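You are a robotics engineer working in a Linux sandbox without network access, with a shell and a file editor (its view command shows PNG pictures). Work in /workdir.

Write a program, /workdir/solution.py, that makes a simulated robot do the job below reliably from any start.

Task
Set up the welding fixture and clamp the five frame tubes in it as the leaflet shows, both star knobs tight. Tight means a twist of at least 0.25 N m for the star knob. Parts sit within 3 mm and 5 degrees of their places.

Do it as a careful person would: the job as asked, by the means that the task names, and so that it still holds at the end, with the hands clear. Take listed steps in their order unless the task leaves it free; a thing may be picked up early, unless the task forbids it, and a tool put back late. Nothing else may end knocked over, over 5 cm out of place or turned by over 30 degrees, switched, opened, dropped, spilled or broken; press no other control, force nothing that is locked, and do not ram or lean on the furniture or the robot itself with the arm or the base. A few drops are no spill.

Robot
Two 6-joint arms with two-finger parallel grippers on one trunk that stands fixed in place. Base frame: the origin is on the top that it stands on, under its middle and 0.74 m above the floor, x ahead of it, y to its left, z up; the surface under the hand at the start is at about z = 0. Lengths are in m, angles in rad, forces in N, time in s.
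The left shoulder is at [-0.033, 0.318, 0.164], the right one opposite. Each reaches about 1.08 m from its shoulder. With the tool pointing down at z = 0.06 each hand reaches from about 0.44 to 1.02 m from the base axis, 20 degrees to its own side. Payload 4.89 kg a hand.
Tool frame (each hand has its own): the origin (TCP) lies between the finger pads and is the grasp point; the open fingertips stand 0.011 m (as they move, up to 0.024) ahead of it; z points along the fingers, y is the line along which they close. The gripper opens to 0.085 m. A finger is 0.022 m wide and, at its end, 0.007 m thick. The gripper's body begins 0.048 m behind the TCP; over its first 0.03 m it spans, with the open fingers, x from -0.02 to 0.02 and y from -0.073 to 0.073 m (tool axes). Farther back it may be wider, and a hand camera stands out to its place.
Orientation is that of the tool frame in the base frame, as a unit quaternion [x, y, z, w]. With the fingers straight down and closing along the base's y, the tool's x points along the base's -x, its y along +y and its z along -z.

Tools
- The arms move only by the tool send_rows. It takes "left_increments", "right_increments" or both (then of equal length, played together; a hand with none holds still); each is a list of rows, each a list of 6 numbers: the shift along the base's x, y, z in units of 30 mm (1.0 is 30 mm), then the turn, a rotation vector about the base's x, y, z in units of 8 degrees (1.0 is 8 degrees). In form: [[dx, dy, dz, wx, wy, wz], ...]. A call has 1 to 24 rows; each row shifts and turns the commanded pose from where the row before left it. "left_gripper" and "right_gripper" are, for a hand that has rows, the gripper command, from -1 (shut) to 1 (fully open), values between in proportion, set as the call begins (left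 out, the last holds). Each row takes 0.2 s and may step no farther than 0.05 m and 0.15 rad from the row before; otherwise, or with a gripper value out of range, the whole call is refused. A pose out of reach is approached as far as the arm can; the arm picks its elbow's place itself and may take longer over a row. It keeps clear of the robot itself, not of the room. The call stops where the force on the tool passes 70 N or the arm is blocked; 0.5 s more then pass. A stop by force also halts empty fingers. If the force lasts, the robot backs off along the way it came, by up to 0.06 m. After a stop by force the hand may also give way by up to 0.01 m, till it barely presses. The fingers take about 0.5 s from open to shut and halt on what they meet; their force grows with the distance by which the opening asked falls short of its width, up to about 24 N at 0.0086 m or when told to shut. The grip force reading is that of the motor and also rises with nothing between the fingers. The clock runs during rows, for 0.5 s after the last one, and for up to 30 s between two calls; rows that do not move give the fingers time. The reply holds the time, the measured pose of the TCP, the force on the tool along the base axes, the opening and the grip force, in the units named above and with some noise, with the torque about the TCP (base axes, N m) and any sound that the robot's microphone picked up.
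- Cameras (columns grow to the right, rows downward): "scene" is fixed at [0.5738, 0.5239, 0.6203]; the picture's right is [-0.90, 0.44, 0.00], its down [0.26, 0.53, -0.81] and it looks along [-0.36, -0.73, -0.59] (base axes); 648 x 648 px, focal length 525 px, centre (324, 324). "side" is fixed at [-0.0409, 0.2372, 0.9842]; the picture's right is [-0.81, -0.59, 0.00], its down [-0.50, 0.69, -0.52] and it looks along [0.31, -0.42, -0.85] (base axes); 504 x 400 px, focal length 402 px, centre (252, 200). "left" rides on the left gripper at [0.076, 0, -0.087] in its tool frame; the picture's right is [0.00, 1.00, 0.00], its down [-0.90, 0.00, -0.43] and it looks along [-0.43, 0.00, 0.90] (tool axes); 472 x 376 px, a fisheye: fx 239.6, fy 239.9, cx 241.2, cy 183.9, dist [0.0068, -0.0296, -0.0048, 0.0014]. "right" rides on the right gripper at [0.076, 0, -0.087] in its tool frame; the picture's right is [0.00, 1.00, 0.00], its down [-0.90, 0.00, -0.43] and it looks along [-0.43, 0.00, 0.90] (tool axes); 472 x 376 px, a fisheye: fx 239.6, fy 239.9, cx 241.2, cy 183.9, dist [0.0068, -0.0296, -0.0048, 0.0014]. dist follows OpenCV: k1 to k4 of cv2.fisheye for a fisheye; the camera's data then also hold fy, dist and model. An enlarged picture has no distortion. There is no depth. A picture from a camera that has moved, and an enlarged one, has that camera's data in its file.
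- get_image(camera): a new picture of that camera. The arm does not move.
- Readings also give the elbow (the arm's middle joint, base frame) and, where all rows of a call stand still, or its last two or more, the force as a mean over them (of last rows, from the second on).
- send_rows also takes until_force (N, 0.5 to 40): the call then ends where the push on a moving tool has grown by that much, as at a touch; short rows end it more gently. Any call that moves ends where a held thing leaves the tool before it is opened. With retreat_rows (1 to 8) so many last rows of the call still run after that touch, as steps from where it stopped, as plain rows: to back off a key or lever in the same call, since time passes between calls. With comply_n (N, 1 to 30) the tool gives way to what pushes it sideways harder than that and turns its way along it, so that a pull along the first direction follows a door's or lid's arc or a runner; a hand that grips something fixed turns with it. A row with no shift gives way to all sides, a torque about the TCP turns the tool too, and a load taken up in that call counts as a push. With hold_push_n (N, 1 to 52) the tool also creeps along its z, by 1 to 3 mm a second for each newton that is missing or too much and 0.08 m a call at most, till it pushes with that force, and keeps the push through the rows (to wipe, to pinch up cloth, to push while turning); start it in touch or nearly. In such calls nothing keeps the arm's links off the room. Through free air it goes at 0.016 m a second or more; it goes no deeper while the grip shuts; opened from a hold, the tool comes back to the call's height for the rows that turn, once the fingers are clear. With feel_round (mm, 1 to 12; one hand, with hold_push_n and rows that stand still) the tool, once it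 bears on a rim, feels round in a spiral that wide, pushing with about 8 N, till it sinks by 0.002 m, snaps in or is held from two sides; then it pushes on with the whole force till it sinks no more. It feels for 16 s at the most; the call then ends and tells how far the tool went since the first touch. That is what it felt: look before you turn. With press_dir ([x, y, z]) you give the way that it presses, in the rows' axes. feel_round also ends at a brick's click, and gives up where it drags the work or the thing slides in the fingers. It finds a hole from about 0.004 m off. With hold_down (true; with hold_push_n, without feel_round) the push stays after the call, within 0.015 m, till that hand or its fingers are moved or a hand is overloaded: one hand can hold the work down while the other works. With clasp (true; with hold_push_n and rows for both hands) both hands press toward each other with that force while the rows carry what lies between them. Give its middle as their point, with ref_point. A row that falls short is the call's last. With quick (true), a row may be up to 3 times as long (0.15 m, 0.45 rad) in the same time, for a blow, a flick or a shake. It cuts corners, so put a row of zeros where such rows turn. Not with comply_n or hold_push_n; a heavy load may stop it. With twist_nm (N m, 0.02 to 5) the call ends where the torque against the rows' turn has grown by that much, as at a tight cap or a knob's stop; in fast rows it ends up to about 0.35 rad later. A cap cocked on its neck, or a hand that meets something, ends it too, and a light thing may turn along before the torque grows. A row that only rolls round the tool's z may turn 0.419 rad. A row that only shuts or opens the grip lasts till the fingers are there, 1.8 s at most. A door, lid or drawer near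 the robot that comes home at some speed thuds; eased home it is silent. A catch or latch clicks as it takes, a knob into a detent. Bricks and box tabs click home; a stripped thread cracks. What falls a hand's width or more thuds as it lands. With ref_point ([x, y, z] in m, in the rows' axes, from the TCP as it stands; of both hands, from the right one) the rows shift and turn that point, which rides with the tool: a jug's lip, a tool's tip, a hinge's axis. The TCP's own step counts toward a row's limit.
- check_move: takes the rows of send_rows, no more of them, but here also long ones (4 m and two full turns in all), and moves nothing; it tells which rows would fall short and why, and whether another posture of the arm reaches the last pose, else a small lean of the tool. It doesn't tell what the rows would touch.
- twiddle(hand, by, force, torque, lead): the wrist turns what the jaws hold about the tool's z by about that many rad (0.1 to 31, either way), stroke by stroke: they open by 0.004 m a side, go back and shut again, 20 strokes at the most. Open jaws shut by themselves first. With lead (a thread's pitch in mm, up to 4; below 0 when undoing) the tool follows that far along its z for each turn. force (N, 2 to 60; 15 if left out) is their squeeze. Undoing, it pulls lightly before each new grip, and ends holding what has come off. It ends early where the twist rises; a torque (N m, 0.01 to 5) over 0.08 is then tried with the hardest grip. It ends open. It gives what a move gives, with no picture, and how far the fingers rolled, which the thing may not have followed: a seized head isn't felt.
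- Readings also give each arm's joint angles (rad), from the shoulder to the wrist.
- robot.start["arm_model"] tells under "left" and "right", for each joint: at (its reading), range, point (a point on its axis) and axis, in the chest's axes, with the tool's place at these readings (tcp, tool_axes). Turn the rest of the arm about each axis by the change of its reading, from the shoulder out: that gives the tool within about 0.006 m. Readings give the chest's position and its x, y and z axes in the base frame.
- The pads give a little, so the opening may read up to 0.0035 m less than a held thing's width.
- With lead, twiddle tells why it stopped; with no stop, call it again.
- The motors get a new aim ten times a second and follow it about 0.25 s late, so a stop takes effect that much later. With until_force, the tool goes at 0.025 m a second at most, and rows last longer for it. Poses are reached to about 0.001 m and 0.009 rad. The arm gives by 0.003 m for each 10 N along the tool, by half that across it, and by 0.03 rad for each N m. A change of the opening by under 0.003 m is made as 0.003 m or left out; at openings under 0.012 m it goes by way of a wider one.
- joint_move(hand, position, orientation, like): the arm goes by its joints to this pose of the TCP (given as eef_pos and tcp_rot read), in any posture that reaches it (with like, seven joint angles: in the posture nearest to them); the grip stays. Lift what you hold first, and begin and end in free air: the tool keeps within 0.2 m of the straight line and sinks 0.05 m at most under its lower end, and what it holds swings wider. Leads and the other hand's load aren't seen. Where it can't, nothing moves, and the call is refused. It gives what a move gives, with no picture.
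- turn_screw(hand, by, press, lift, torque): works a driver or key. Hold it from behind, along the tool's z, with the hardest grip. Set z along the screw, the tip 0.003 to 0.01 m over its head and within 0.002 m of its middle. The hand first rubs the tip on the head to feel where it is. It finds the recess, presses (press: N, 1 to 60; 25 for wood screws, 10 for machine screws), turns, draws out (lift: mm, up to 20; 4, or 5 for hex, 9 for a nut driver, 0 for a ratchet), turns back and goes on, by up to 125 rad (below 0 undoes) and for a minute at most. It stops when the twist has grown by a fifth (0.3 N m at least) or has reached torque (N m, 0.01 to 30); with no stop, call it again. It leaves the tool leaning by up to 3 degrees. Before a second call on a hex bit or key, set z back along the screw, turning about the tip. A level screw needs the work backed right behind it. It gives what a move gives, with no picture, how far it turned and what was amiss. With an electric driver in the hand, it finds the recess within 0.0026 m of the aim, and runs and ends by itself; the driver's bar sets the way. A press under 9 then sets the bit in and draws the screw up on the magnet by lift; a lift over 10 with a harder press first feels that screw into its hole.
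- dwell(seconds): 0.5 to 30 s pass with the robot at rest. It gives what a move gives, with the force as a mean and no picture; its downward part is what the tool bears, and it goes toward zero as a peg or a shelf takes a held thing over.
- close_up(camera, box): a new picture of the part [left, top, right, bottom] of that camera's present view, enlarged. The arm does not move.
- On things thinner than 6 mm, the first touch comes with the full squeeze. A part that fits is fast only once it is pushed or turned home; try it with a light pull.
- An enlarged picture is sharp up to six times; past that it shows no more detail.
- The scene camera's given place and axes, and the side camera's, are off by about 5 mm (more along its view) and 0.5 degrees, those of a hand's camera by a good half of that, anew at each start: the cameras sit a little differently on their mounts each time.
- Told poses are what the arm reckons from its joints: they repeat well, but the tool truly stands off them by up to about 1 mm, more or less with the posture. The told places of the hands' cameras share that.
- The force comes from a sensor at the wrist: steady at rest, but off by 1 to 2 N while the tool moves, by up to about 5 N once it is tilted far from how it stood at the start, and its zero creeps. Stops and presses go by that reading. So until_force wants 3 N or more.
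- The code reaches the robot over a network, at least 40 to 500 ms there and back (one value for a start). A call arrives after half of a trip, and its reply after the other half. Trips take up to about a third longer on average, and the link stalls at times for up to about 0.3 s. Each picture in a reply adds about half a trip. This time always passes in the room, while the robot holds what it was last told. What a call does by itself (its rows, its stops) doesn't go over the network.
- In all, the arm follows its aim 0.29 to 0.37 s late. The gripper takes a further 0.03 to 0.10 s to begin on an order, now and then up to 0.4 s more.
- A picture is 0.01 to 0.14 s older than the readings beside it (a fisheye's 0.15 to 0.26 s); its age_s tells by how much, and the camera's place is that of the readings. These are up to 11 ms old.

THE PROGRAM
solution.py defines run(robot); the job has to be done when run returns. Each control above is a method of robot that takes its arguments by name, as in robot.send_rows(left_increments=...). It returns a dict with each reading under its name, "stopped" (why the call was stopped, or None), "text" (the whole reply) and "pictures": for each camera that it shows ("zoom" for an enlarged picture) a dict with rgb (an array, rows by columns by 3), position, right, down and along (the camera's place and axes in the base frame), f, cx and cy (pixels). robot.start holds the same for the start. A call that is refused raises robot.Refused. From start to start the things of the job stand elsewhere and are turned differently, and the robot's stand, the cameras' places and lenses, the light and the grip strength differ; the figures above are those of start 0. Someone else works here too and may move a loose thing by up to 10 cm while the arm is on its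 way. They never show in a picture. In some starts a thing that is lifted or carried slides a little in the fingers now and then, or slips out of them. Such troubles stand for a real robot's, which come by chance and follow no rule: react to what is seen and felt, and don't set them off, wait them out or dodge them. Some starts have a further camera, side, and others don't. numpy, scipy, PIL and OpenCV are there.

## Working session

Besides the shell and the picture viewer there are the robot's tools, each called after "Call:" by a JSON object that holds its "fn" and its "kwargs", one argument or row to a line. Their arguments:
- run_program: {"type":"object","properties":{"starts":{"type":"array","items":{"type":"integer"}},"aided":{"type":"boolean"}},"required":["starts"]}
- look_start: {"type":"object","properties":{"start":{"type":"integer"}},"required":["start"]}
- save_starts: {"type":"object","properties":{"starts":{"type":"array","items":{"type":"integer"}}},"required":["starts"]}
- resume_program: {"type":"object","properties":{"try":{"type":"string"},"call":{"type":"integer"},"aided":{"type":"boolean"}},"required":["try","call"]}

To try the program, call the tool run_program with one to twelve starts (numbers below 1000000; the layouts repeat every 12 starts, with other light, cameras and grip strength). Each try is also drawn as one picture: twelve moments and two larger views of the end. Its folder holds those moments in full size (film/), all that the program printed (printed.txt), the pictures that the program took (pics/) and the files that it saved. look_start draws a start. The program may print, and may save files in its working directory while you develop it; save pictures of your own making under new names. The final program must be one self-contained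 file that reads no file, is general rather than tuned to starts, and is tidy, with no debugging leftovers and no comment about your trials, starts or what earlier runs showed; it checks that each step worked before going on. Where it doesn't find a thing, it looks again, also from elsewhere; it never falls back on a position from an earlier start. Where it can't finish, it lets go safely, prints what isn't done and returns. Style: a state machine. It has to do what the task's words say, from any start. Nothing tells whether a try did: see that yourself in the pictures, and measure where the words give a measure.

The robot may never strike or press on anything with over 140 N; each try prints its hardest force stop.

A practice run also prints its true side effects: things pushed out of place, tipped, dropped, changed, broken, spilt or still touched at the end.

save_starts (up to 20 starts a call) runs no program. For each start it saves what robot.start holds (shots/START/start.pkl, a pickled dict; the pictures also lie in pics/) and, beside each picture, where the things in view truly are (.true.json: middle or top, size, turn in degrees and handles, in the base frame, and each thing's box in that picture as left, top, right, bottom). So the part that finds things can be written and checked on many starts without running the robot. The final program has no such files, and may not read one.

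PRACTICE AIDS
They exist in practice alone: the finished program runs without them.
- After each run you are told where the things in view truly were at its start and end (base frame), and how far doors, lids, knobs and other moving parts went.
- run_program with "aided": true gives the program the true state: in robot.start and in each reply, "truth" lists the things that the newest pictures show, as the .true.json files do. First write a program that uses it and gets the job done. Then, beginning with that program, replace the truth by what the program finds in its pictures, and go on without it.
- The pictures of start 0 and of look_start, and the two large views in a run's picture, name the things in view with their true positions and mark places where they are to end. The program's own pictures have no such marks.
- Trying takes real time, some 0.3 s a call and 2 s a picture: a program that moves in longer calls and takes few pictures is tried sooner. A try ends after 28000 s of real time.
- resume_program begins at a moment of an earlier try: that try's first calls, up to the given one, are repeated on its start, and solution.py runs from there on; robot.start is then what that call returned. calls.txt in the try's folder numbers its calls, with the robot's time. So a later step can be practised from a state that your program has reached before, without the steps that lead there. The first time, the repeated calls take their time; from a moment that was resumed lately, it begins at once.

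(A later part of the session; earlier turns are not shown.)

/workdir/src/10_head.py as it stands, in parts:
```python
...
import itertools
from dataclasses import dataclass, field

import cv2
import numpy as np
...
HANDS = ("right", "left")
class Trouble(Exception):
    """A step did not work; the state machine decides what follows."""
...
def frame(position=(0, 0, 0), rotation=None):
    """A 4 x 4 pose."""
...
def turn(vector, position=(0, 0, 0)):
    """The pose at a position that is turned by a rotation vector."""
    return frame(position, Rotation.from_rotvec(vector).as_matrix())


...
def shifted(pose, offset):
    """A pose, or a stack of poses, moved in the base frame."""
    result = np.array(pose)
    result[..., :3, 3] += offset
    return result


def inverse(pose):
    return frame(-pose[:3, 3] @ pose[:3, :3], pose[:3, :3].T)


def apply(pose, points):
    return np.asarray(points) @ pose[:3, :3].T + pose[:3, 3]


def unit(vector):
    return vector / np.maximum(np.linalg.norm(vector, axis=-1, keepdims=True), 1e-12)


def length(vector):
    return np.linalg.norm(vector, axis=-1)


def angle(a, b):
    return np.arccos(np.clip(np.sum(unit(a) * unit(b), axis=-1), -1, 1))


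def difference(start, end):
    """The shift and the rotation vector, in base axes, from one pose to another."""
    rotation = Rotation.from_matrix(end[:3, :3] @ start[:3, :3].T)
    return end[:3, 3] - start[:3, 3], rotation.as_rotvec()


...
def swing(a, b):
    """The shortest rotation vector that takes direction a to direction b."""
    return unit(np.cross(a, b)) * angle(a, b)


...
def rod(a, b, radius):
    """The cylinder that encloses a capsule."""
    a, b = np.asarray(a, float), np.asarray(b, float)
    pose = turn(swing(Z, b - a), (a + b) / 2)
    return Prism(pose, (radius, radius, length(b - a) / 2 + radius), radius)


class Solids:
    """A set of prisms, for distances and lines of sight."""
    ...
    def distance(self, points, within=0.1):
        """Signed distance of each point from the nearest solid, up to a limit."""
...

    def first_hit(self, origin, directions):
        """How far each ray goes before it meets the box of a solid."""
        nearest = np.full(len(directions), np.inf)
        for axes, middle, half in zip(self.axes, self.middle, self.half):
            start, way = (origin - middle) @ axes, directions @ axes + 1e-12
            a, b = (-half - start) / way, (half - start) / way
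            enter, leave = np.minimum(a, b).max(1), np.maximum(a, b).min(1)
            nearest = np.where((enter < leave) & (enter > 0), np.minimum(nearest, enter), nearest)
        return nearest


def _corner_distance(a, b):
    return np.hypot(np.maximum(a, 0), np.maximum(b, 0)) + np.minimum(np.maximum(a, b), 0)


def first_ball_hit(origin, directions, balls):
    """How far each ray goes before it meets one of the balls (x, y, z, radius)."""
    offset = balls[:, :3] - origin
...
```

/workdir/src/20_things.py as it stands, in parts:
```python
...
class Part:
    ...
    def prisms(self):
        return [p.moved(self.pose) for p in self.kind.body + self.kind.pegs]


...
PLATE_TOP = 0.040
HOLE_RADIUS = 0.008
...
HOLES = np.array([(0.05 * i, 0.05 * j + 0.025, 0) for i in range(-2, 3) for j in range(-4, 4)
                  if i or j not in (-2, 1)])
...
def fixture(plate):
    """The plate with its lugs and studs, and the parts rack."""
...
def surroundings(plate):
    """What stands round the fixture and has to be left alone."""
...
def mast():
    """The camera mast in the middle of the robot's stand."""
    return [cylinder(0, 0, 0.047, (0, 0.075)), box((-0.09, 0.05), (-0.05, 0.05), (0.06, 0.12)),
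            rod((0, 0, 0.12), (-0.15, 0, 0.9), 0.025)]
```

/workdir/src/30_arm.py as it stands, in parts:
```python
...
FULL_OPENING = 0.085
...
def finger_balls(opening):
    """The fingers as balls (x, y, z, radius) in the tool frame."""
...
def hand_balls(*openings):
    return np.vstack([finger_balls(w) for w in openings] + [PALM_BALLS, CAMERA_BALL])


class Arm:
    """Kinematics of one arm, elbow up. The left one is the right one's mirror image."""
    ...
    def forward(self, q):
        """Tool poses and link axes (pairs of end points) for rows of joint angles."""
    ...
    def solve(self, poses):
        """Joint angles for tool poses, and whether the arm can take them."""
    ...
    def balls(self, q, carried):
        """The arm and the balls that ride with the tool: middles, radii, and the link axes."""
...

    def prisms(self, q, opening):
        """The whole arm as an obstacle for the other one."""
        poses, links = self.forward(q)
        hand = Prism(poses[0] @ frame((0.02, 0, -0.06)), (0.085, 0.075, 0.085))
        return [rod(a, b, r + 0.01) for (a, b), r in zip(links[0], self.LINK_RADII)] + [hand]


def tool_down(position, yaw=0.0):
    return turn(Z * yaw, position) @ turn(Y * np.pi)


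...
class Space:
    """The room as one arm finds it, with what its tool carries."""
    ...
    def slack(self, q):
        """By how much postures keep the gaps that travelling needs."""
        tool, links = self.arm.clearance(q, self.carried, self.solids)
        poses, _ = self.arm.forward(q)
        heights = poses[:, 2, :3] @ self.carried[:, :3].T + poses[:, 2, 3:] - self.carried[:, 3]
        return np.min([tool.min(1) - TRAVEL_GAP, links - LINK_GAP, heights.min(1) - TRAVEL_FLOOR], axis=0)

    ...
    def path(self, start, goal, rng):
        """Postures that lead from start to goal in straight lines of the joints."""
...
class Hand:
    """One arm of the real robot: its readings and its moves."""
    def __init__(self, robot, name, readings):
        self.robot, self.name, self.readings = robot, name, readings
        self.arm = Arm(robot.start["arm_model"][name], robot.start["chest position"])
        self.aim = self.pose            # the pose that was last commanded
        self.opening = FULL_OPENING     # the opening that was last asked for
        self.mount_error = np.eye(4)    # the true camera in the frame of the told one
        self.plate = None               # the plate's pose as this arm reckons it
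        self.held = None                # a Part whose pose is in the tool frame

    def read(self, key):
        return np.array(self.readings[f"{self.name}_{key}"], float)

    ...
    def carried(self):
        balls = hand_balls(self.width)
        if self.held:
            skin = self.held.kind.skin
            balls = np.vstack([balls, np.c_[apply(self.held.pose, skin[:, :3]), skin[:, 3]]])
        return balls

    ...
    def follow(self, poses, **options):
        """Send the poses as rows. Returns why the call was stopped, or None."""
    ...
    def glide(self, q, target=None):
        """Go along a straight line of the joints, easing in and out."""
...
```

View /workdir/v/a.png

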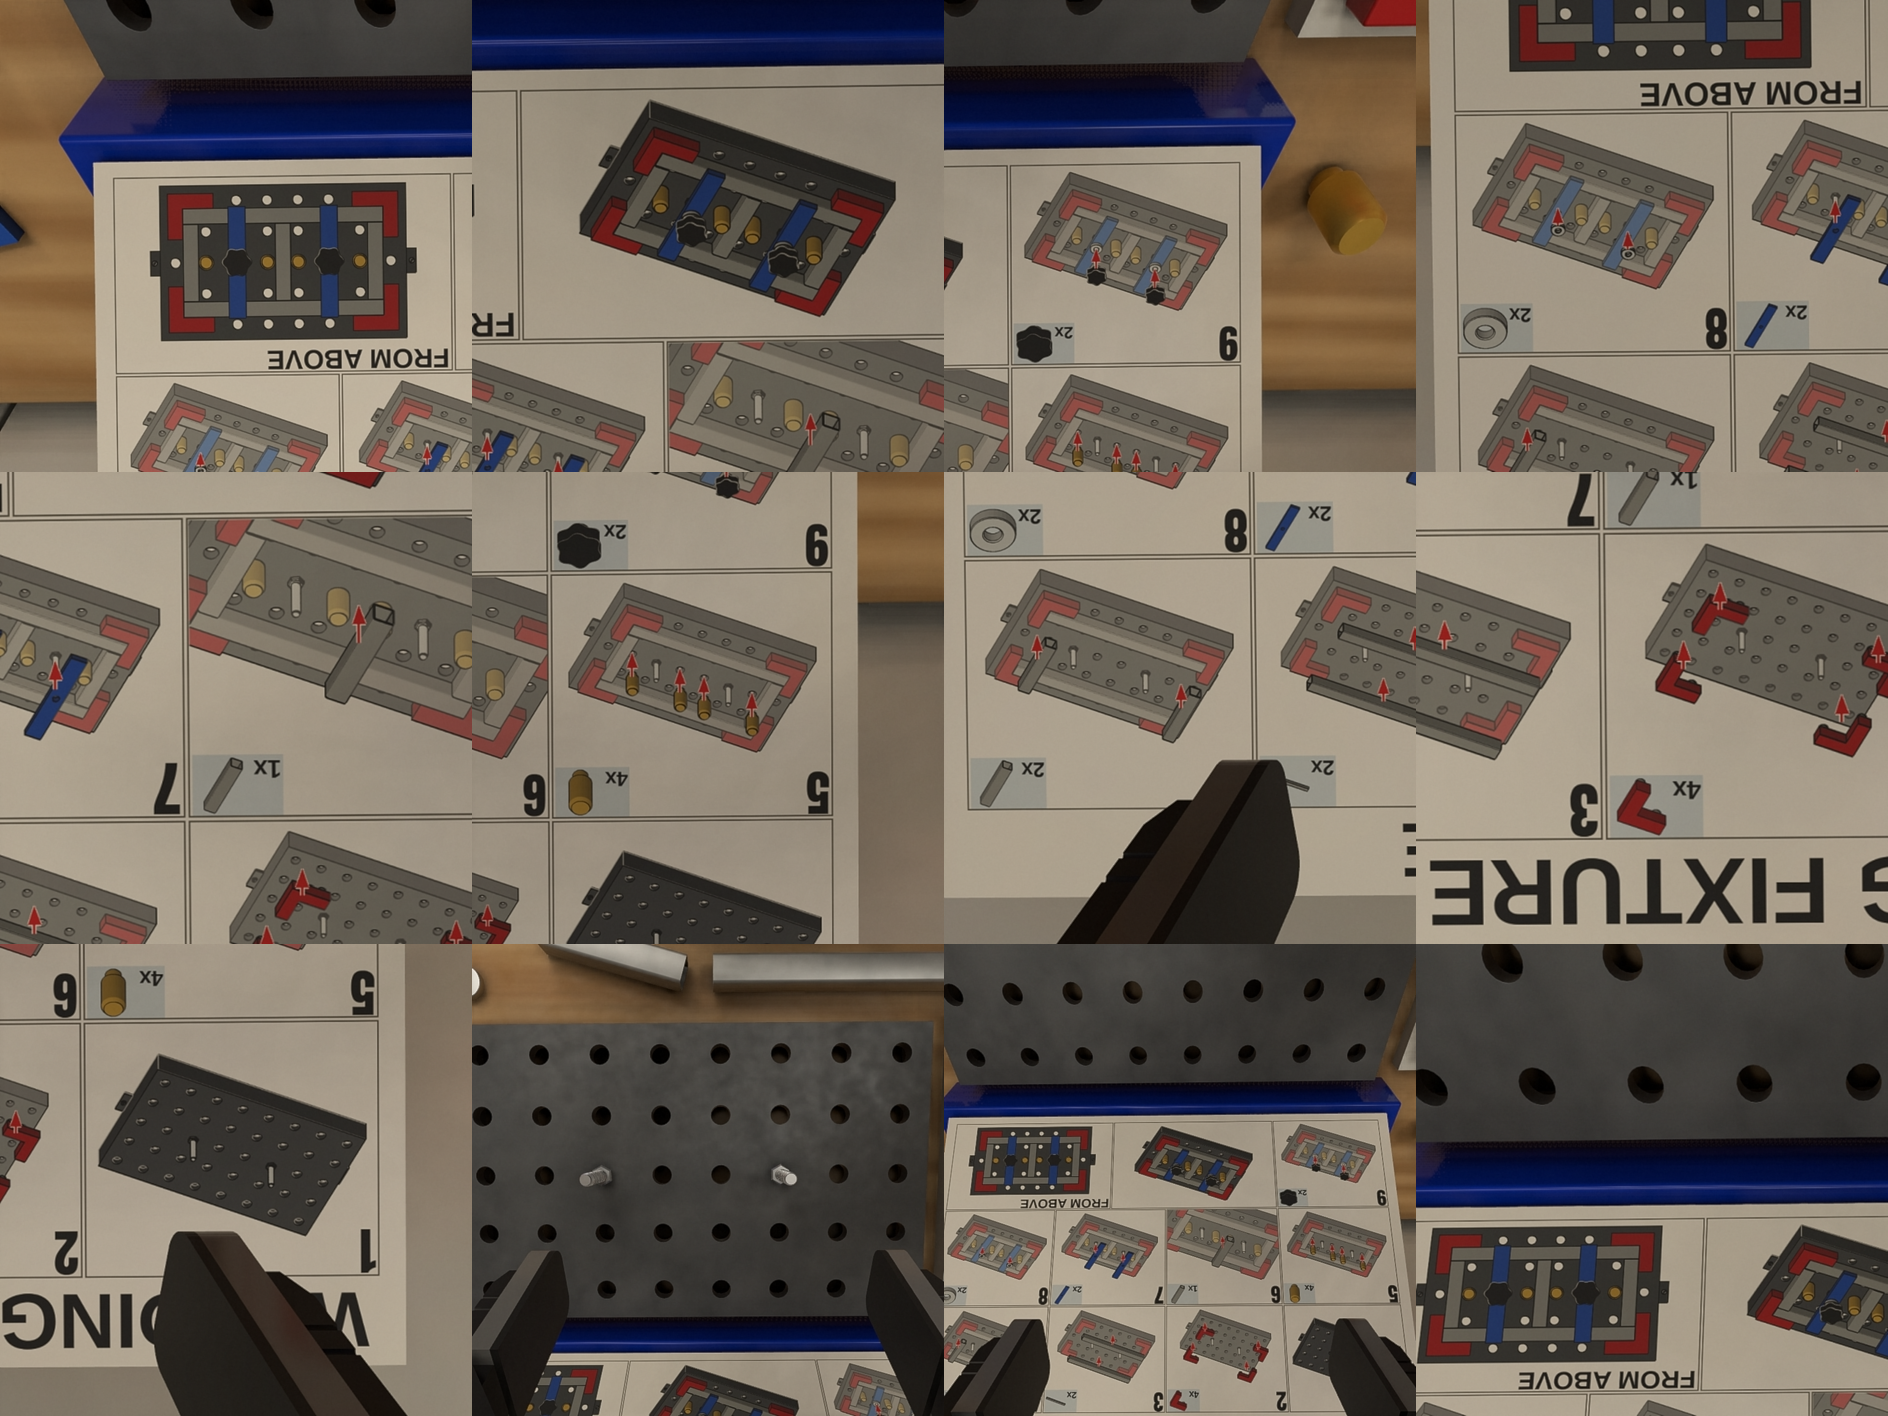

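```bash
cd /workdir && cat > /tmp/a.py <<'E'
import pickle,json
exec(''.join(open(f).read() for f in ('src/10_head.py','src/20_things.py','src/30_arm.py')))
np.set_printoptions(precision=3,suppress=True,linewidth=200)
for s in range(12):
    d=pickle.load(open(f'shots/{s}/start.pkl','rb'))
    print(s,[ (np.round(d[h+'_eef_pos'],2).tolist(),np.round(d[h+'_joint angles'],1).tolist()) for h in HANDS], list(d['pictures']))
    for h in HANDS:
        p=d['pictures'][h]; print('   ',p['f'],p['cx'],p['cy'],p['rgb'].shape,end='')
    p=d['pictures']['scene']; print('  scene',p['position'],p['f'],p.get('model'))
print(d['arm_model']['right']['range']); print(d.keys()); print(d['pictures']['right'].keys())
L=pickle.load(open('runs/007_start3/log1.pkl','rb')); print({k:v for k,v in L[0]['pic'].items() if k!='rgb'})
E
python /tmp/a.py
```

```text
0 [([0.35, -0.9, 0.36], [-1.3, 0.1, 0.0, 1.4, 1.5, 1.6, -1.3]), ([0.38, -0.05, 0.34], [0.7, 0.2, 0.0, 1.4, 1.6, 1.6, 0.7])] ['scene', 'right', 'left', 'side']
    239.6 241.2 183.9 (376, 472, 3)    239.6 241.2 183.9 (376, 472, 3)  scene [0.574 0.524 0.62 ] 524.7 None
1 [([0.35, -0.89, 0.31], [-1.3, 0.1, 0.0, 1.5, 1.7, 1.6, -1.3]), ([0.38, -0.06, 0.33], [0.8, 0.2, 0.0, 1.4, 1.6, 1.6, 0.8])] ['scene', 'right', 'left', 'side']
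    239.6 241.2 183.9 (376, 472, 3)    239.6 241.2 183.9 (376, 472, 3)  scene [0.54  0.52  0.548] 602.0 None
2 [([0.54, -0.15, 0.37], [0.3, 0.1, 0.0, 1.4, 1.5, 1.6, 0.3]), ([0.59, 0.4, 0.38], [-0.2, 0.1, 0.0, 1.4, 1.5, 1.6, -0.2])] ['scene', 'right', 'left', 'side']
    239.6 241.2 183.9 (376, 472, 3)    239.6 241.2 183.9 (376, 472, 3)  scene [ 0.271 -1.127  0.561] 591.1 None
3 [([0.54, -0.14, 0.28], [0.3, 0.1, 0.0, 1.6, 1.7, 1.6, 0.3]), ([0.58, 0.36, 0.32], [-0.2, 0.0, 0.0, 1.6, 1.6, 1.6, -0.2])] ['scene', 'right', 'left', 'side']
    239.6 241.2 183.9 (376, 472, 3)    239.6 241.2 183.9 (376, 472, 3)  scene [ 0.433 -1.389  0.559] 890.2 None
4 [([0.21, -0.92, 0.36], [-1.5, 0.0, 0.0, 1.5, 1.5, 1.6, -1.5]), ([0.47, -0.09, 0.31], [0.7, 0.4, 0.0, 1.3, 1.6, 1.6, 0.7])] ['scene', 'right', 'left', 'side']
    239.6 241.2 183.9 (376, 472, 3)    239.6 241.2 183.9 (376, 472, 3)  scene [ 0.212 -1.933  0.493] 825.5 None
5 [([0.48, -0.29, 0.36], [-0.0, -0.2, 0.0, 1.7, 1.5, 1.6, -0.0]), ([0.54, 0.14, 0.29], [0.3, 0.1, 0.0, 1.6, 1.7, 1.6, 0.3])] ['scene', 'right', 'left', 'side']
    239.6 241.2 183.9 (376, 472, 3)    239.6 241.2 183.9 (376, 472, 3)  scene [0.093 0.778 0.55 ] 675.9 None
6 [([0.21, -0.92, 0.33], [-1.5, 0.0, 0.0, 1.6, 1.6, 1.6, -1.5]), ([0.38, -0.08, 0.34], [0.8, 0.2, 0.0, 1.4, 1.6, 1.6, 0.8])] ['scene', 'right', 'left', 'side']
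    239.6 241.2 183.9 (376, 472, 3)    239.6 241.2 183.9 (376, 472, 3)  scene [0.077 0.533 0.413] 611.3 None
7 [([0.21, -0.91, 0.29], [-1.5, 0.0, 0.0, 1.7, 1.7, 1.6, -1.5]), ([0.39, -0.03, 0.38], [0.7, 0.1, 0.0, 1.3, 1.5, 1.6, 0.7])] ['scene', 'right', 'left', 'side']
    239.6 241.2 183.9 (376, 472, 3)    239.6 241.2 183.9 (376, 472, 3)  scene [-0.311 -2.173  0.749] 890.2 None
8 [([0.35, -0.9, 0.29], [-1.3, 0.1, 0.0, 1.6, 1.7, 1.6, -1.3]), ([0.56, -0.03, 0.32], [0.5, 0.4, 0.0, 1.1, 1.6, 1.6, 0.5])] ['scene', 'right', 'left', 'side']
    239.6 241.2 183.9 (376, 472, 3)    239.6 241.2 183.9 (376, 472, 3)  scene [-0.114 -1.785  0.438] 706.8 None
9 [([0.21, -0.91, 0.3], [-1.5, 0.0, 0.0, 1.7, 1.7, 1.6, -1.5]), ([0.38, -0.05, 0.33], [0.7, 0.2, 0.0, 1.4, 1.6, 1.6, 0.7])] ['scene', 'right', 'left', 'side']
    239.6 241.2 183.9 (376, 472, 3)    239.6 241.2 183.9 (376, 472, 3)  scene [0.552 0.403 0.476] 601.8 None
10 [([0.35, -0.89, 0.28], [-1.3, 0.1, 0.0, 1.6, 1.7, 1.6, -1.3]), ([0.47, -0.0, 0.29], [0.6, 0.2, 0.0, 1.5, 1.7, 1.6, 0.6])] ['scene', 'right', 'left', 'side']
    239.6 241.2 183.9 (376, 472, 3)    239.6 241.2 183.9 (376, 472, 3)  scene [0.526 0.553 0.408] 515.2 None
11 [([0.55, -0.09, 0.33], [0.4, 0.2, 0.0, 1.4, 1.6, 1.6, 0.4]), ([0.55, 0.32, 0.31], [-0.1, -0.0, 0.0, 1.7, 1.7, 1.6, -0.1])] ['scene', 'right', 'left', 'side']
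    239.6 241.2 183.9 (376, 472, 3)    239.6 241.2 183.9 (376, 472, 3)  scene [ 0.462 -1.074  0.398] 703.0 None
[[-2.96706, 2.96706], [-1.65806, 1.95477], [0.0, 0.0], [0.03491, 2.86234], [-1.15192, 4.76475], [-2.96706, 2.96706], [-3.05433, 3.05433]]
dict_keys(['stopped', 'text', 'clock', 'left_eef_pos', 'left_tcp_rot', 'left_force', 'left_torque', 'left_width', 'left_finger_force', 'left_joint angles', 'left_elbow', 'right_eef_pos', 'right_tcp_rot', 'right_force', 'right_torque', 'right_width', 'right_finger_force', 'right_joint angles', 'right_elbow', 'chest position', 'chest axes', 'pictures', 'arm_model'])
dict_keys(['position', 'right', 'down', 'along', 'f', 'cx', 'cy', 'fy', 'dist', 'model', 'age_s', 'rgb'])
{'position': array([ 0.378, -0.04 ,  0.407]), 'right': array([-0.002,  1.   , -0.002]), 'down': array([0.995, 0.002, 0.096]), 'along': array([ 0.096, -0.001, -0.995]), 'f': 477.5, 'cx': 236.4, 'cy': 298.2, 'age_s': 0.242}
```

```bash
cd /workdir && cat > /tmp/a.py <<'E'
import json,glob,numpy as np
for f in sorted(glob.glob('runs/004_start6/pics/0*.json')):
    d=json.load(open(f))
    print(f[-14:],{k:(np.round(v,3).tolist() if isinstance(v,list) else v) for k,v in d.items() if k in('along','f','cx','cy','width','height','box')})
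E
python /tmp/a.py; grep -n close_up runs/004_start6/calls.txt
```

```text
/000_left.json {'along': [0.43, 0.0, -0.903], 'f': 239.6, 'cx': 241.2, 'cy': 183.9}
000_right.json {'along': [0.43, 0.0, -0.903], 'f': 239.6, 'cx': 241.2, 'cy': 183.9}
000_scene.json {'along': [0.269, -0.907, -0.325], 'f': 611.3, 'cx': 324.0, 'cy': 324.0}
/000_side.json {'along': [0.353, -0.477, -0.805], 'f': 549.5, 'cx': 252.0, 'cy': 200.0}
004_right.json {'along': [0.87, -0.002, -0.494], 'f': 239.6, 'cx': 241.2, 'cy': 183.9}
/005_zoom.json {'along': [0.87, -0.002, -0.494], 'f': 692.8, 'cx': 605.3, 'cy': 632.0}
/006_zoom.json {'along': [0.869, -0.002, -0.494], 'f': 879.5, 'cx': 241.2, 'cy': 672.7}
/007_zoom.json {'along': [0.869, -0.002, -0.494], 'f': 700.3, 'cx': -126.7, 'cy': 633.7}
/008_zoom.json {'along': [0.869, -0.002, -0.494], 'f': 848.6, 'cx': 637.7, 'cy': 428.0}
/009_zoom.json {'along': [0.869, -0.002, -0.494], 'f': 1056.5, 'cx': 241.7, 'cy': 443.8}
/010_zoom.json {'along': [0.869, -0.002, -0.494], 'f': 858.0, 'cx': -158.8, 'cy': 428.9}
/011_zoom.json {'along': [0.869, -0.002, -0.494], 'f': 891.5, 'cx': 646.0, 'cy': 162.9}
/012_zoom.json {'along': [0.869, -0.002, -0.494], 'f': 1084.9, 'cx': 241.6, 'cy': 158.6}
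/013_zoom.json {'along': [0.869, -0.002, -0.494], 'f': 901.0, 'cx': -167.2, 'cy': 162.6}
016_right.json {'along': [0.099, 0.002, -0.995], 'f': 239.6, 'cx': 241.2, 'cy': 183.9}
/017_zoom.json {'along': [0.099, 0.002, -0.995], 'f': 435.0, 'cx': 238.8, 'cy': 245.6}
4:4 5.7 s close_up
5:5 6.1 s close_up
6:6 6.6 s close_up
7:7 7.0 s close_up
8:8 7.4 s close_up
9:9 7.8 s close_up
10:10 8.2 s close_up
11:11 8.7 s close_up
12:12 9.1 s close_up
15:15 12.5 s close_up
```

```bash
cd /workdir && python - <<'E'
import re
p='src/10_head.py'; s=open(p).read()
old=s[s.index('    def first_hit(self'):s.index('def _corner_distance')]
new='''    def first_hit(self, origin, directions):
        """How far each ray goes before it meets a solid."""
        nearest = np.full(len(directions), np.inf)
        for axes, middle, half, radius in zip(self.axes, self.middle, self.half, self.radius):
            start, way = (origin - middle) @ axes, directions @ axes + 1e-12
            a, b = (-half - start) / way, (half - start) / way
            enter, leave = np.minimum(a, b).max(1), np.maximum(a, b).min(1)
            if radius == half[0]:
                speed = np.sum(way[:, :2] ** 2, axis=1)
                closest = -way[:, :2] @ start[:2] / speed
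                chord = np.sqrt(np.maximum(closest ** 2 + (radius ** 2 - start[:2] @ start[:2]) / speed, 0))
                enter, leave = np.maximum(enter, closest - chord), np.minimum(leave, closest + chord)
            nearest = np.where((enter < leave) & (enter > 0), np.minimum(nearest, enter), nearest)
        return nearest


'''
open(p,'w').write(s.replace(old,new))
p='src/30_arm.py'; s=open(p).read()
s=s.replace('''    def prisms(self, q, opening):
        """The whole arm as an obstacle for the other one."""''','''    def prisms(self, q):
        """The whole arm as solids, from its foot to its hand."""''')
s=s.replace('''        return [rod(a, b, r + 0.01) for (a, b), r in zip(links[0], self.LINK_RADII)] + [hand]''',
'''        return [rod(a, b, r + 0.008) for (a, b), r in zip(links[0], self.LINK_RADII)] + [hand]''')
s=s.replace('''        self.mount_error = np.eye(4)    # the true camera in the frame of the told one
''','''        self.camera = Camera(name, robot.start["pictures"][name], self.pose)
''')
open(p,'w').write(s)
E
cat > src/40_sight.py <<'E'
# ------------------------------------------------------------------ pictures


def told_pose(picture):
    axes = np.array([picture["right"], picture["down"], picture["along"]]).T
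    return frame(picture["position"], Rotation.from_matrix(axes).as_matrix())


class Camera:
    """A hand's fisheye camera, and what is learnt about it on the way."""

    def __init__(self, name, picture, tool):
        self.name = name
        self.mount = inverse(tool) @ told_pose(picture)
        self.focal, self.centre = picture["f"], np.array([picture["cx"], picture["cy"]])
        self.size = np.array(picture["rgb"].shape[1::-1])
        self.error = np.eye(4)          # the true camera in the frame of the told one
        self.wood = None                # the bench's colour as this camera shows it

    def pixels(self, tool, points):
        local = apply(inverse(tool @ self.mount), points)
        return self.centre + self.focal * unit(local[:, :2]) * angle(local, Z)[:, None]

    def box(self, tool, points):
        """The square part of the fisheye picture that holds the points."""
        pixels = np.clip(self.pixels(tool, points), 0, self.size)
        low, high = pixels.min(0), pixels.max(0)
        side = np.clip(max(high - low), 80, 280)
        corner = np.clip((low + high - side) / 2, 0, self.size - side)
        return [int(v) for v in (*corner, *corner + side)]


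class View:
    """An enlarged, undistorted picture, with the robot as it stood in it."""

    def __init__(self, picture, camera, tool, balls, arms):
        self.rgb, self.camera, self.tool = picture["rgb"], camera, tool
        self.told = told_pose(picture)
        self.focal, self.centre = picture["f"], np.array([picture["cx"], picture["cy"]])
        self.size = np.array(self.rgb.shape[1::-1])
        self.balls = np.c_[apply(tool, balls[:, :3]), balls[:, 3]]
        self.arms = Solids(arms)

    @property
    def pose(self):
        return self.told @ self.camera.error

    @cached_property
    def logs(self):
        return np.log(cv2.GaussianBlur(self.rgb.astype(np.float32), (0, 0), 0.8) + 4)

    def project(self, points, pose=None):
        local = apply(inverse(self.pose if pose is None else pose), points)
        return self.centre + self.focal * local[..., :2] / np.maximum(local[..., 2:], 1e-3)

    def scale(self, points):
        """Pixels per metre at the points."""
        return self.focal / np.maximum(apply(inverse(self.pose), points)[..., 2], 1e-3)

    def sees(self, points, solids, border=3):
        """Which points lie in the picture and are not hidden."""
        pixels, eye = self.project(points), self.pose[:3, 3]
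        seen = np.all((pixels > border) & (pixels < self.size - 1 - border), axis=1)
        rays = points[seen] - eye
        free = np.min([solids.first_hit(eye, unit(rays)), self.arms.first_hit(eye, unit(rays)),
                       first_ball_hit(eye, unit(rays), self.balls)], axis=0)
        seen[seen] = free > length(rays) - 0.003
        return seen

    def sample(self, layer, pixels):
        """A layer of the picture at a two-dimensional array of pixels."""
        maps = (pixels - PIXEL_MIDDLE).astype(np.float32)
        return cv2.remap(layer, maps, None, cv2.INTER_LINEAR, borderMode=cv2.BORDER_REPLICATE)

    def edges(self, points, normals, reach, inside):
        """Find an outline near where it is expected.

        It is sought along each point's outward normal in the picture, as a sharp change of
        colour at which the layer `inside` falls off. Returns its pixels and their weights.
        """
        pixels = self.project(points)
        spans = np.maximum(reach * self.scale(points), 2.5)
        steps = np.linspace(-1.5, 1.5, 49)
        lines = pixels[:, None] + (spans[:, None] * steps)[..., None] * normals[:, None]
        beside = normals[:, None, ::-1] * (1.5, -1.5)
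        colour = sum(self.sample(self.logs, lines + k * beside) for k in (-1, 0, 1)) / 3
        change = length(ndimage.gaussian_filter1d(colour, 1.0, axis=1, order=1))
        fall = -ndimage.gaussian_filter1d(self.sample(inside, lines), 4.0, axis=1, order=1) * 10
        merit = np.sqrt(change) * (0.1 + np.clip(fall, 0, 1)) * np.exp(-steps ** 2 / 2) * (np.abs(steps) <= 1)
        peaks = (change >= np.roll(change, 1, 1)) & (change >= np.roll(change, -1, 1))
        best = np.argmax(merit * peaks, axis=1).clip(1, len(steps) - 2)
        rows = np.arange(len(points))
        before, peak, after = (change[rows, best + k] for k in (-1, 0, 1))
        fraction = np.clip((after - before) / np.maximum(4 * peak - 2 * before - 2 * after, 1e-9), -0.5, 0.5)
        offsets = spans * np.interp(best + fraction, np.arange(len(steps)), steps)
        contrast = peak / (spans * (steps[1] - steps[0]))
        weights = np.clip(contrast / 0.04, 0, 1) * np.clip(0.3 + fall[rows, best], 0, 1) * peaks[rows, best]
        return pixels + offsets[:, None] * normals, weights


PIXEL_MIDDLE = 0.5


class Chart:
    """A grid over part of the bench, on which pictures are laid flat."""

    PITCH = 0.002

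    def __init__(self, low, high):
        xs, ys = (np.arange(a, b, self.PITCH) for a, b in zip(low, high))
        self.xy = np.stack(np.meshgrid(xs, ys, indexing="ij"), axis=-1)
        self.shape = self.xy.shape[:2]

    def points(self, height):
        return np.dstack([self.xy, np.full(self.shape, height)])

    def lay(self, view, layer, height):
        return view.sample(layer, view.project(self.points(height)))

    def seen(self, view, solids, height):
        coarse = self.points(height)[::3, ::3]
        seen = view.sees(coarse.reshape(-1, 3), solids).reshape(coarse.shape[:2])
        seen = ndimage.binary_erosion(seen, border_value=1)
        return seen.repeat(3, 0).repeat(3, 1)[:self.shape[0], :self.shape[1]].astype(np.float32)

    @classmethod
    def stencil(cls, radius):
        """Offsets of the cells round a middle cell."""
        span = np.arange(-int(radius / cls.PITCH), int(radius / cls.PITCH) + 1) * cls.PITCH
        return np.stack(np.meshgrid(span, span, indexing="ij"), axis=-1)


def correlate(layer, stencil):
    return cv2.filter2D(layer, -1, stencil.astype(np.float32), borderType=cv2.BORDER_CONSTANT)


# ------------------------------------------------------------------ finding the plate


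def find_plate(view):
    """The pose that fits the plate's grid of holes best, and the share of holes seen there."""
    below = view.pose[:2, 3]
    chart = Chart(below - 0.5, below + 0.5)
    light = chart.lay(view, view.logs[..., 2], PLATE_TOP)
    spots = ndimage.grey_closing(cv2.GaussianBlur(light, (0, 0), 1.5), 13) - cv2.GaussianBlur(light, (0, 0), 1.5)
    spots = cv2.GaussianBlur(np.clip(spots / 0.4, 0, 1), (0, 0), 1) * chart.seen(view, Solids([]), PLATE_TOP)
    offsets = Chart.stencil(0.24)
    gaps = np.array([(0.05 * i + 0.025, 0.05 * j, 0) for i in range(-2, 2) for j in range(-3, 4)])
    best = (0, None)
    for yaw in np.radians(np.arange(-30, 31, 1.5)):
        stencil = np.zeros(offsets.shape[:2])
        for marks, sign in ((HOLES, 1), (gaps, -1)):
            cells = np.rint((apply(turn(Z * yaw), marks)[:, :2] - offsets[0, 0]) / Chart.PITCH).astype(int)
            stencil[cells[:, 0], cells[:, 1]] = sign / len(marks)
        score = correlate(spots, stencil)
        if score.max() > best[0]:
            best = score.max(), turn(Z * yaw, (*chart.xy.reshape(-1, 2)[score.argmax()], PLATE_TOP))
    return best[1], best[0]


def rims(view, pose, middles, radius, count=16):
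    """Points on level circles in a frame, and their outward normals in the picture."""
    t = np.arange(count) * 2 * np.pi / count
    spokes = np.c_[np.cos(t), np.sin(t), 0 * t]
    points = (np.reshape(middles, (-1, 1, 3)) + radius * spokes).reshape(-1, 3)
    ahead = points + 1e-4 * np.tile(np.cross(Z, spokes), (len(points) // count, 1))
    tangents = unit(view.project(apply(pose, ahead)) - view.project(apply(pose, points)))
    return points, tangents[:, ::-1] * (-1, 1)


def nudged(pose, x):
    return pose @ turn(x[3:6], x[:3])


def calibrate(camera, views, plate, solids):
    """Fit the camera's mount and the plate's pose to the rims of the holes.

    Sets the camera's error. Returns the plate's pose and the typical misfit.
    """
    radius = HOLE_RADIUS
    for reach in (0.007, 0.005, 0.003, 0.0015, 0.001):
        found = []
        for view in views:
            points, normals = rims(view, plate, HOLES, radius)
            seen = view.sees(apply(plate, points), solids, border=12)
            if seen.any():
                points, normals = points[seen], normals[seen]
                pixels, weights = view.edges(apply(plate, points), normals, reach, -view.logs[..., 2])
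                found.append((view, points, normals, pixels, weights / view.scale(apply(plate, points))))

        def misfit(x):
            rows = [weights * np.sum(normals * (view.project(apply(nudged(plate, x[6:]), points),
                                                             nudged(view.pose, x)) - pixels), axis=1)
                    for view, points, normals, pixels, weights in found]
            mount, lie = difference(np.eye(4), nudged(camera.error, x)), nudged(plate, x[6:])
            return np.concatenate([*rows, mount[0] * 0.1, mount[1] * 0.02, lie[2, :2] * 0.05,
                                   [(lie[2, 3] - PLATE_TOP) * 0.1]])

        fit = optimize.least_squares(misfit, np.zeros(12), loss="cauchy", f_scale=reach / 4, x_scale=0.001)
        camera.error, plate = nudged(camera.error, fit.x), nudged(plate, fit.x[6:])
    return plate, np.median(np.abs(fit.fun))


E
cat > src/60_workplace.py <<'E'
# ------------------------------------------------------------------ the workplace

DOWN = -Z


def leaning(azimuth, lean):
    """A line of sight that leans off the vertical."""
    return np.array([np.sin(lean) * np.cos(azimuth), np.sin(lean) * np.sin(azimuth), -np.cos(lean)])


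class Workplace:
    """The two hands and what is known of the bench; moves and looks that avoid collisions."""

    def __init__(self, robot):
        self.robot, self.readings = robot, dict(robot.start)
        self.hands = [Hand(robot, name, self.readings) for name in HANDS]
        self.rng = np.random.default_rng(1)
        self.plate = None
        self.parts = []                 # all that are known, but for a held one

    def other(self, hand):
        return self.hands[hand is self.hands[0]]

    def furniture(self):
        if self.plate is None:
            return mast() + UNSEEN_BENCH
        return mast() + fixture(self.plate) + surroundings(self.plate)

    def things(self, but=None):
        return self.furniture() + [p for part in self.parts if part is not but for p in part.prisms()]

    def obstacles(self, hand, but=None):
        """What a hand has to keep clear of, with the other arm parked."""
        other = self.other(hand)
        return Solids(self.things(but) + other.arm.prisms(other.parking))

    def space(self, hand):
        other = self.other(hand)
        return Space(hand.arm, Solids(self.things() + other.arm.prisms(other.joints)), hand.carried())

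    def travel(self, hand, pose):
        """Bring a hand to a pose through free air."""
        q, allowed = hand.arm.solve(pose)
        if not allowed[0]:
            raise Trouble(f"a pose is out of the {hand.name} arm's reach")
        *way, last = self.space(hand).path(hand.joints, q[0], self.rng)
        for posture in way:
            hand.glide(posture)
        hand.glide(last, pose)

    def park(self, hand):
        if np.abs(hand.joints - hand.parking).max() > 0.1:
            self.travel(hand, hand.arm.forward(hand.parking)[0][0])

    def call_on(self, hand):
        """Make room for a hand."""
        self.park(self.other(hand))

    def snap(self, hand, points):
        """A picture of the points from where the hand is."""
        hand.follow([hand.aim])
        reply = self.robot.close_up(camera=hand.name, box=hand.camera.box(hand.pose, points))
        other = self.other(hand)
        arms = hand.arm.prisms(hand.joints)[:-2] + other.arm.prisms(other.joints)
        return View(reply["pictures"]["zoom"], hand.camera, hand.pose, finger_balls(hand.width), arms)

    def viewpoint(self, hand, points, distance, sight=DOWN, yaw=None):
        """The cost and tool pose of the best look at the points, as near to the wish as can be."""
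        sights = [sight, DOWN] + [leaning(a, lean) for lean in (0.3, 0.6, 0.9) for a in np.arange(8) * np.pi / 4]
        middle, poses, costs = points.mean(0), [], []
        for way, farther, k in itertools.product(sights, (1, 1.35), range(8)):
            heading = k * np.pi / 4 + (yaw or 0)
            pose = turn(swing(DOWN, way)) @ tool_down((0, 0, 0), heading) @ turn(Y * 0.15)
            eye = middle - way * distance * farther
            poses.append(shifted(pose, eye - apply(pose, hand.camera.mount[:3, 3])))
            costs.append(3 * angle(way, sight) + 2 * (farther - 1) + (yaw is not None) * min(k, 8 - k))
        q, allowed = hand.arm.solve(poses)
        solids = self.obstacles(hand)
        allowed[allowed] = Space(hand.arm, solids, hand_balls(FULL_OPENING)).slack(q[allowed]) > 0
        costs = np.array(costs) + 0.4 * np.abs(q - hand.joints) @ Arm.LEVERS
        best = np.inf, None
        for k in sorted(np.flatnonzero(allowed), key=costs.__getitem__):
            if costs[k] >= best[0]:
                break
            eye = apply(poses[k], hand.camera.mount[:3, 3])
            blockers = Solids(solids.prisms + hand.arm.prisms(q[k])[:-2])
            hidden = blockers.first_hit(eye, unit(points - eye)) < length(points - eye) - 0.003
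            if costs[k] + 6 * hidden.mean() < best[0]:
                best = costs[k] + 6 * hidden.mean(), poses[k]
        return best

    def look(self, points, distance, hand=None, margin=0.0, **wish):
        """Move a hand, or the better placed one, to look at the points. None if it cannot."""
        options = [(*self.viewpoint(h, points, distance, **wish), h) for h in ([hand] if hand else self.hands)]
        _, pose, hand = min(options, key=lambda option: option[0])
        if pose is None:
            return None
        self.call_on(hand)
        self.travel(hand, pose)
        return self.snap(hand, np.vstack([points + margin * way for way in (X, Y, -X, -Y)]))


E
python - <<'E'
p='/workdir/src/10_head.py'; s=open(p).read()
s=s.replace("from dataclasses import dataclass, field\n","from dataclasses import dataclass, field\nfrom functools import cached_property\n")
open(p,'w').write(s)
p='/workdir/src/20_things.py'; s=open(p).read()
s+='''UNSEEN_BENCH = [box((0.32, 1), (-2, 2), (0, 0.24)), box((0.7, 1), (-2, 2), (0, 2))]


'''
open(p,'w').write(s)
p='/workdir/src/30_arm.py'; s=open(p).read()
s=s.replace('''        self.aim = self.pose            # the pose''','''        self.parking = np.array([-1.35, 0.0, 1.45, 1.45, np.pi / 2, -1.0])
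        self.aim = self.pose            # the pose''')
open(p,'w').write(s)
E
cat > dev/survey_run.py <<'E'
import pickle, time
def run(robot):
    w=Workplace(robot); right,left=w.hands
    out=dict(search=[],cal={},survey=[])
    try:
        t=time.time()
        grid=lambda x,y,r,z=0.: np.array([(x+a,y+b,z) for a in np.linspace(-r,r,5) for b in np.linspace(-r,r,5)])
        for y in (-0.45,-0.15,0.15):
            w.call_on(right)
            w.travel(right,tool_down((0.38,y,0.42),0.0))
            v=w.snap(right,grid(0.42,y,0.28)); out['search'].append(v)
            plate,score=find_plate(v); print('plate',y,score,None if plate is None else plate[:3,3].round(3),round(time.time()-t,1))
            if score>0.6: break
        w.plate=plate
        for h in w.hands:
            views=[]
            for sight,yaw in ((DOWN,0),(leaning(0,0.35),0.0),(leaning(1.57,0.35),1.57),(leaning(-1.57,0.35),-1.57),(DOWN,2.4)):
                v=w.look(apply(w.plate,HOLES)+0.002*Z,0.3,hand=h,sight=sight,yaw=yaw,margin=0.02)
                if v is not None: views.append(v); print(h.name,v.pose[:3,3].round(2),v.pose[:3,2].round(2))
            out['cal'][h.name]=views
            if len(views)>=3:
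                h.plate,mis=calibrate(h.camera,views,w.plate,Solids(w.furniture()))
                print(h.name,np.round(np.r_[difference(np.eye(4),h.camera.error)],4),np.round(np.r_[difference(np.eye(4),h.plate)],4),mis,round(time.time()-t,1))
                if h is right: w.plate=h.plate
        out['plate']=w.plate
        for j,y in enumerate(np.linspace(0.5,-0.5,6)):
            for x in (-0.28,-0.05,0.2)[::1 if j%2 else -1]:
                pts=apply(w.plate,grid(x,y,0.11,-0.02))
                pts=pts[Solids(w.furniture()[3:]).distance(pts)>0]
                if len(pts)<4: continue
                v=w.look(pts,0.36,margin=0.08)
                if v is not None: out['survey'].append(v); print(x,y,v.camera.name,v.pose[:3,3].round(2),v.pose[:3,2].round(2),round(time.time()-t,1))
    except Trouble as e:
        print('TROUBLE',e)
    print('clock',w.readings['clock'])
    def dump(v): return dict(rgb=v.rgb,told=v.told,f=v.focal,c=v.centre,tool=v.tool,balls=v.balls,arms=[(p.pose,p.half,p.radius) for p in v.arms.prisms],name=v.camera.name)
    pickle.dump(dict(search=[dump(v) for v in out['search']],cal={k:[dump(v) for v in vs] for k,vs in out['cal'].items()},survey=[dump(v) for v in out['survey']],plate=out.get('plate'),error={h.name:h.camera.error for h in w.hands}),open('survey.pkl','wb'))
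E
cat > build.sh <<'E'
#!/bin/sh
# usage: build.sh [dev add-ons...]
cd /workdir
cat src/*.py "$@" > solution.py
python -c "import ast;ast.parse(open('solution.py').read())" && wc -l solution.py
E
chmod +x build.sh; ./build.sh dev/survey_run.py
cat > /tmp/a.py <<'E'
import pickle
exec(''.join(open(f).read() for f in sorted(__import__('glob').glob('src/*.py'))))
d=pickle.load(open('shots/3/start.pkl','rb'))
class R: start=d
w=Workplace(R)
for h in w.hands: print(h.arm.forward(h.parking)[0].round(2), h.camera.mount.round(3), h.joints, h.arm.limits)
E
python /tmp/a.py
```

```text
1043 solution.py
[[[-0.94  0.34  0.    0.3 ]
  [ 0.34  0.94  0.   -0.87]
  [-0.    0.   -1.    0.39]
  [ 0.    0.    0.    1.  ]]] [[ 0.001 -0.903 -0.43   0.076]
 [ 1.     0.001 -0.001  0.001]
 [ 0.001 -0.43   0.903 -0.087]
 [ 0.     0.     0.     1.   ]] [0.288 0.136 1.597 1.733 1.571 0.288] [[-2.88706     2.88706   ]
 [-1.57806     1.87477   ]
 [ 0.3         2.78234   ]
 [-1.07192     4.68475   ]
 [ 0.35        2.79159265]
 [-2.97433     2.97433   ]]
[[[-0.94 -0.34  0.    0.3 ]
  [-0.34  0.94 -0.    0.87]
  [-0.   -0.   -1.    0.39]
  [ 0.    0.    0.    1.  ]]] [[ 0.001 -0.903 -0.429  0.076]
 [ 1.     0.001 -0.001 -0.001]
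 [ 0.001 -0.429  0.903 -0.086]
 [ 0.     0.     0.     1.   ]] [-0.15   0.045  1.592  1.637  1.571 -0.15 ] [[-2.88706     2.88706   ]
 [-1.57806     1.87477   ]
 [ 0.3         2.78234   ]
 [-1.07192     4.68475   ]
 [ 0.35        2.79159265]
 [-2.97433     2.97433   ]]
```

Call:
{"fn": "run_program", "kwargs": {
  "starts": [3,4]
}}

```text
start 3: the program ran to its end; ended at 199 s after 94 calls; force stops 0; side effects: none; picture: runs/010_start3/film.png
truly, at the start (base frame, m): corner block middle [0.377, 0.345, 0.022], turned -90.0 degrees; corner block middle [0.377, 0.24, 0.022], turned -90.0 degrees; corner block middle [0.558, 0.35, 0.02], turned 103.0 degrees; corner block middle [0.482, 0.24, 0.022], turned -90.0 degrees; stop pin middle [0.159, 0.115, 0.026], turned -102.0 degrees; stop pin middle [0.101, 0.195, 0.026], turned -49.0 degrees; stop pin middle [0.14, 0.252, 0.026], turned 74.0 degrees; stop pin middle [0.371, 0.421, 0.026], turned -128.0 degrees; long tube middle [0.226, 0.13, 0.013], turned -93.0 degrees; long tube middle [0.231, -0.214, 0.013], turned -96.0 degrees; short tube middle [0.211, -0.46, 0.013], turned -116.0 degrees; short tube middle [0.404, -0.349, 0.013], turned -98.0 degrees; short tube middle [0.406, -0.551, 0.013], turned 8.0 degrees; clamp bar middle [0.466, -0.398, 0.005], turned -90.0 degrees; thick washer middle [0.106, -0.148, 0.004], turned -152.0 degrees; clamp bar middle [0.583, -0.398, 0.005], turned -74.0 degrees
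truly, at the end (base frame, m): corner block middle [0.377, 0.345, 0.022], turned -90.0 degrees; corner block middle [0.377, 0.24, 0.022], turned -90.0 degrees; corner block middle [0.558, 0.35, 0.02], turned 103.0 degrees; corner block middle [0.482, 0.24, 0.022], turned -90.0 degrees; stop pin middle [0.159, 0.115, 0.026], turned -102.0 degrees; stop pin middle [0.14, 0.252, 0.026], turned 74.0 degrees; stop pin middle [0.371, 0.421, 0.026], turned -128.0 degrees; long tube middle [0.226, 0.13, 0.013], turned -93.0 degrees; long tube middle [0.231, -0.214, 0.013], turned -96.0 degrees; short tube middle [0.211, -0.46, 0.013], turned -116.0 degrees; short tube middle [0.404, -0.349, 0.013], turned -98.0 degrees; short tube middle [0.406, -0.551, 0.013], turned 8.0 degrees; clamp bar middle [0.466, -0.398, 0.005], turned -90.0 degrees; thick washer middle [0.106, -0.148, 0.004], turned -152.0 degrees; clamp bar middle [0.583, -0.398, 0.005], turned -74.0 degrees; thick washer middle [0.21, 0.381, 0.004], turned -77.0 degrees
plate -0.45 0.41170692 [ 0.404 -0.237  0.04 ] 8.0
plate -0.15 0.9800041 [ 0.403 -0.044  0.04 ] 12.4
right [ 0.4  -0.04  0.34] [ 0.29 -0.   -0.96]
right [ 0.3  -0.04  0.32] [ 0.6 -0.  -0.8]
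right [ 0.4  -0.15  0.32] [-0.   0.6 -0.8]
right [0.4  0.06 0.32] [ 0.  -0.6 -0.8]
right [ 0.4  -0.04  0.34] [-0.21  0.2  -0.96]
right [ 0.0016 -0.0004 -0.0002 -0.0055  0.0033  0.0003] [ 0.405  -0.0395  0.039  -0.0008 -0.001   0.0046] 0.0007756753065115055 36.6
left [ 0.41 -0.04  0.34] [ 0.29  0.   -0.96]
left [ 0.3  -0.04  0.32] [ 0.6 -0.  -0.8]
left [ 0.41 -0.14  0.32] [-0.   0.6 -0.8]
left [0.41 0.06 0.32] [-0.  -0.6 -0.8]
left [ 0.41 -0.04  0.34] [-0.29 -0.02 -0.96]
left [-0.0034  0.0026 -0.0011  0.0026 -0.0014 -0.0046] [ 4.051e-01 -4.050e-02  3.900e-02 -1.400e-03 -2.300e-03  3.000e-04] 0.0005244757653444479 66.4
0.2 0.5 left [0.6  0.45 0.38] [-0.21 -0.2  -0.96] 71.8
-0.05 0.5 left [0.37 0.42 0.38] [ 0.21 -0.21 -0.96] 76.5
-0.28 0.5 left [0.22 0.45 0.36] [-0.09 -0.21 -0.97] 80.6
-0.28 0.3 left [0.12 0.26 0.38] [ 0.   -0.28 -0.96] 84.7
-0.05 0.3 left [0.35 0.28 0.38] [-0.21 -0.21 -0.96] 88.7
0.2 0.3 left [0.6  0.29 0.38] [-0.21 -0.21 -0.96] 92.2
-0.05 0.09999999999999998 left [0.3  0.1  0.38] [ 0.2  -0.21 -0.96] 96.5
-0.28 0.09999999999999998 left [0.12 0.06 0.38] [ 0.2  -0.2  -0.96] 100.3
-0.28 -0.10000000000000009 left [ 0.13 -0.14  0.38] [ 0.21  0.2  -0.96] 104.6
-0.05 -0.10000000000000009 left [ 0.31 -0.19  0.38] [ 0.01  0.29 -0.96] 108.4
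0.2 -0.30000000000000004 right [ 0.61 -0.36  0.38] [ 0.21 -0.2  -0.96] 119.0
-0.05 -0.30000000000000004 right [ 0.35 -0.36  0.38] [ 0.3   0.   -0.95] 122.8
-0.28 -0.30000000000000004 right [ 0.2  -0.27  0.36] [-0.21  0.09 -0.97] 127.8
-0.28 -0.5 right [ 0.13 -0.54  0.38] [ 0.3   0.   -0.95] 132.3
-0.05 -0.5 right [ 0.36 -0.54  0.38] [-0.29 -0.01 -0.96] 138.9
0.2 -0.5 right [ 0.61 -0.54  0.38] [-0.2  -0.21 -0.96] 143.6
clock 198.3

start 4: the program ran to its end; ended at 8 s after 2 calls; force stops 1, the hardest at 70 N; side effects: none; picture: runs/010_start4/film.png
truly, at the start (base frame, m): corner block middle [0.259, -0.079, 0.021], turned -77.0 degrees; corner block middle [0.377, -0.26, 0.022], turned -90.0 degrees; corner block middle [0.482, -0.155, 0.022], turned -90.0 degrees; corner block middle [0.627, -0.16, 0.019], turned 106.0 degrees; stop pin middle [0.364, -0.061, 0.026], turned -138.0 degrees; stop pin middle [0.104, -0.077, 0.026], turned 34.0 degrees; stop pin middle [0.45, -0.031, 0.026], turned 72.0 degrees; stop pin middle [0.056, -0.212, 0.026], turned -88.0 degrees; long tube middle [0.219, -0.374, 0.013], turned -95.0 degrees; long tube middle [0.231, -0.722, 0.013], turned -90.0 degrees; short tube middle [0.058, -0.779, 0.013], turned -88.0 degrees; short tube middle [0.106, -0.578, 0.013], turned -135.0 degrees; short tube middle [0.38, -0.858, 0.013], turned -82.0 degrees; clamp bar middle [0.455, -0.905, 0.005], turned -86.0 degrees; thick washer middle [0.315, -1.093, 0.004], turned 112.0 degrees; clamp bar middle [0.627, -0.937, 0.005], turned -49.0 degrees
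truly, at the end (base frame, m): corner block middle [0.259, -0.079, 0.021], turned -77.0 degrees; corner block middle [0.377, -0.26, 0.022], turned -90.0 degrees; corner block middle [0.482, -0.155, 0.022], turned -90.0 degrees; corner block middle [0.627, -0.16, 0.019], turned 106.0 degrees; stop pin middle [0.364, -0.061, 0.026], turned -138.0 degrees; stop pin middle [0.104, -0.077, 0.026], turned 34.0 degrees; stop pin middle [0.45, -0.031, 0.026], turned 72.0 degrees; stop pin middle [0.056, -0.212, 0.026], turned -88.0 degrees; long tube middle [0.219, -0.374, 0.013], turned -95.0 degrees; long tube middle [0.231, -0.722, 0.013], turned -90.0 degrees; short tube middle [0.058, -0.779, 0.013], turned -88.0 degrees; short tube middle [0.106, -0.578, 0.013], turned -135.0 degrees; short tube middle [0.38, -0.858, 0.013], turned -82.0 degrees; clamp bar middle [0.455, -0.905, 0.005], turned -86.0 degrees; thick washer middle [0.315, -1.093, 0.004], turned 112.0 degrees; clamp bar middle [0.627, -0.937, 0.005], turned -49.0 degrees
TROUBLE the left arm did not get where it was sent (stopped in row 11 (left hand): the force on the tool passed its limit at 70 N (the readings are from after the stop); the commanded pose is now the measured one)
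clock 7.7
```

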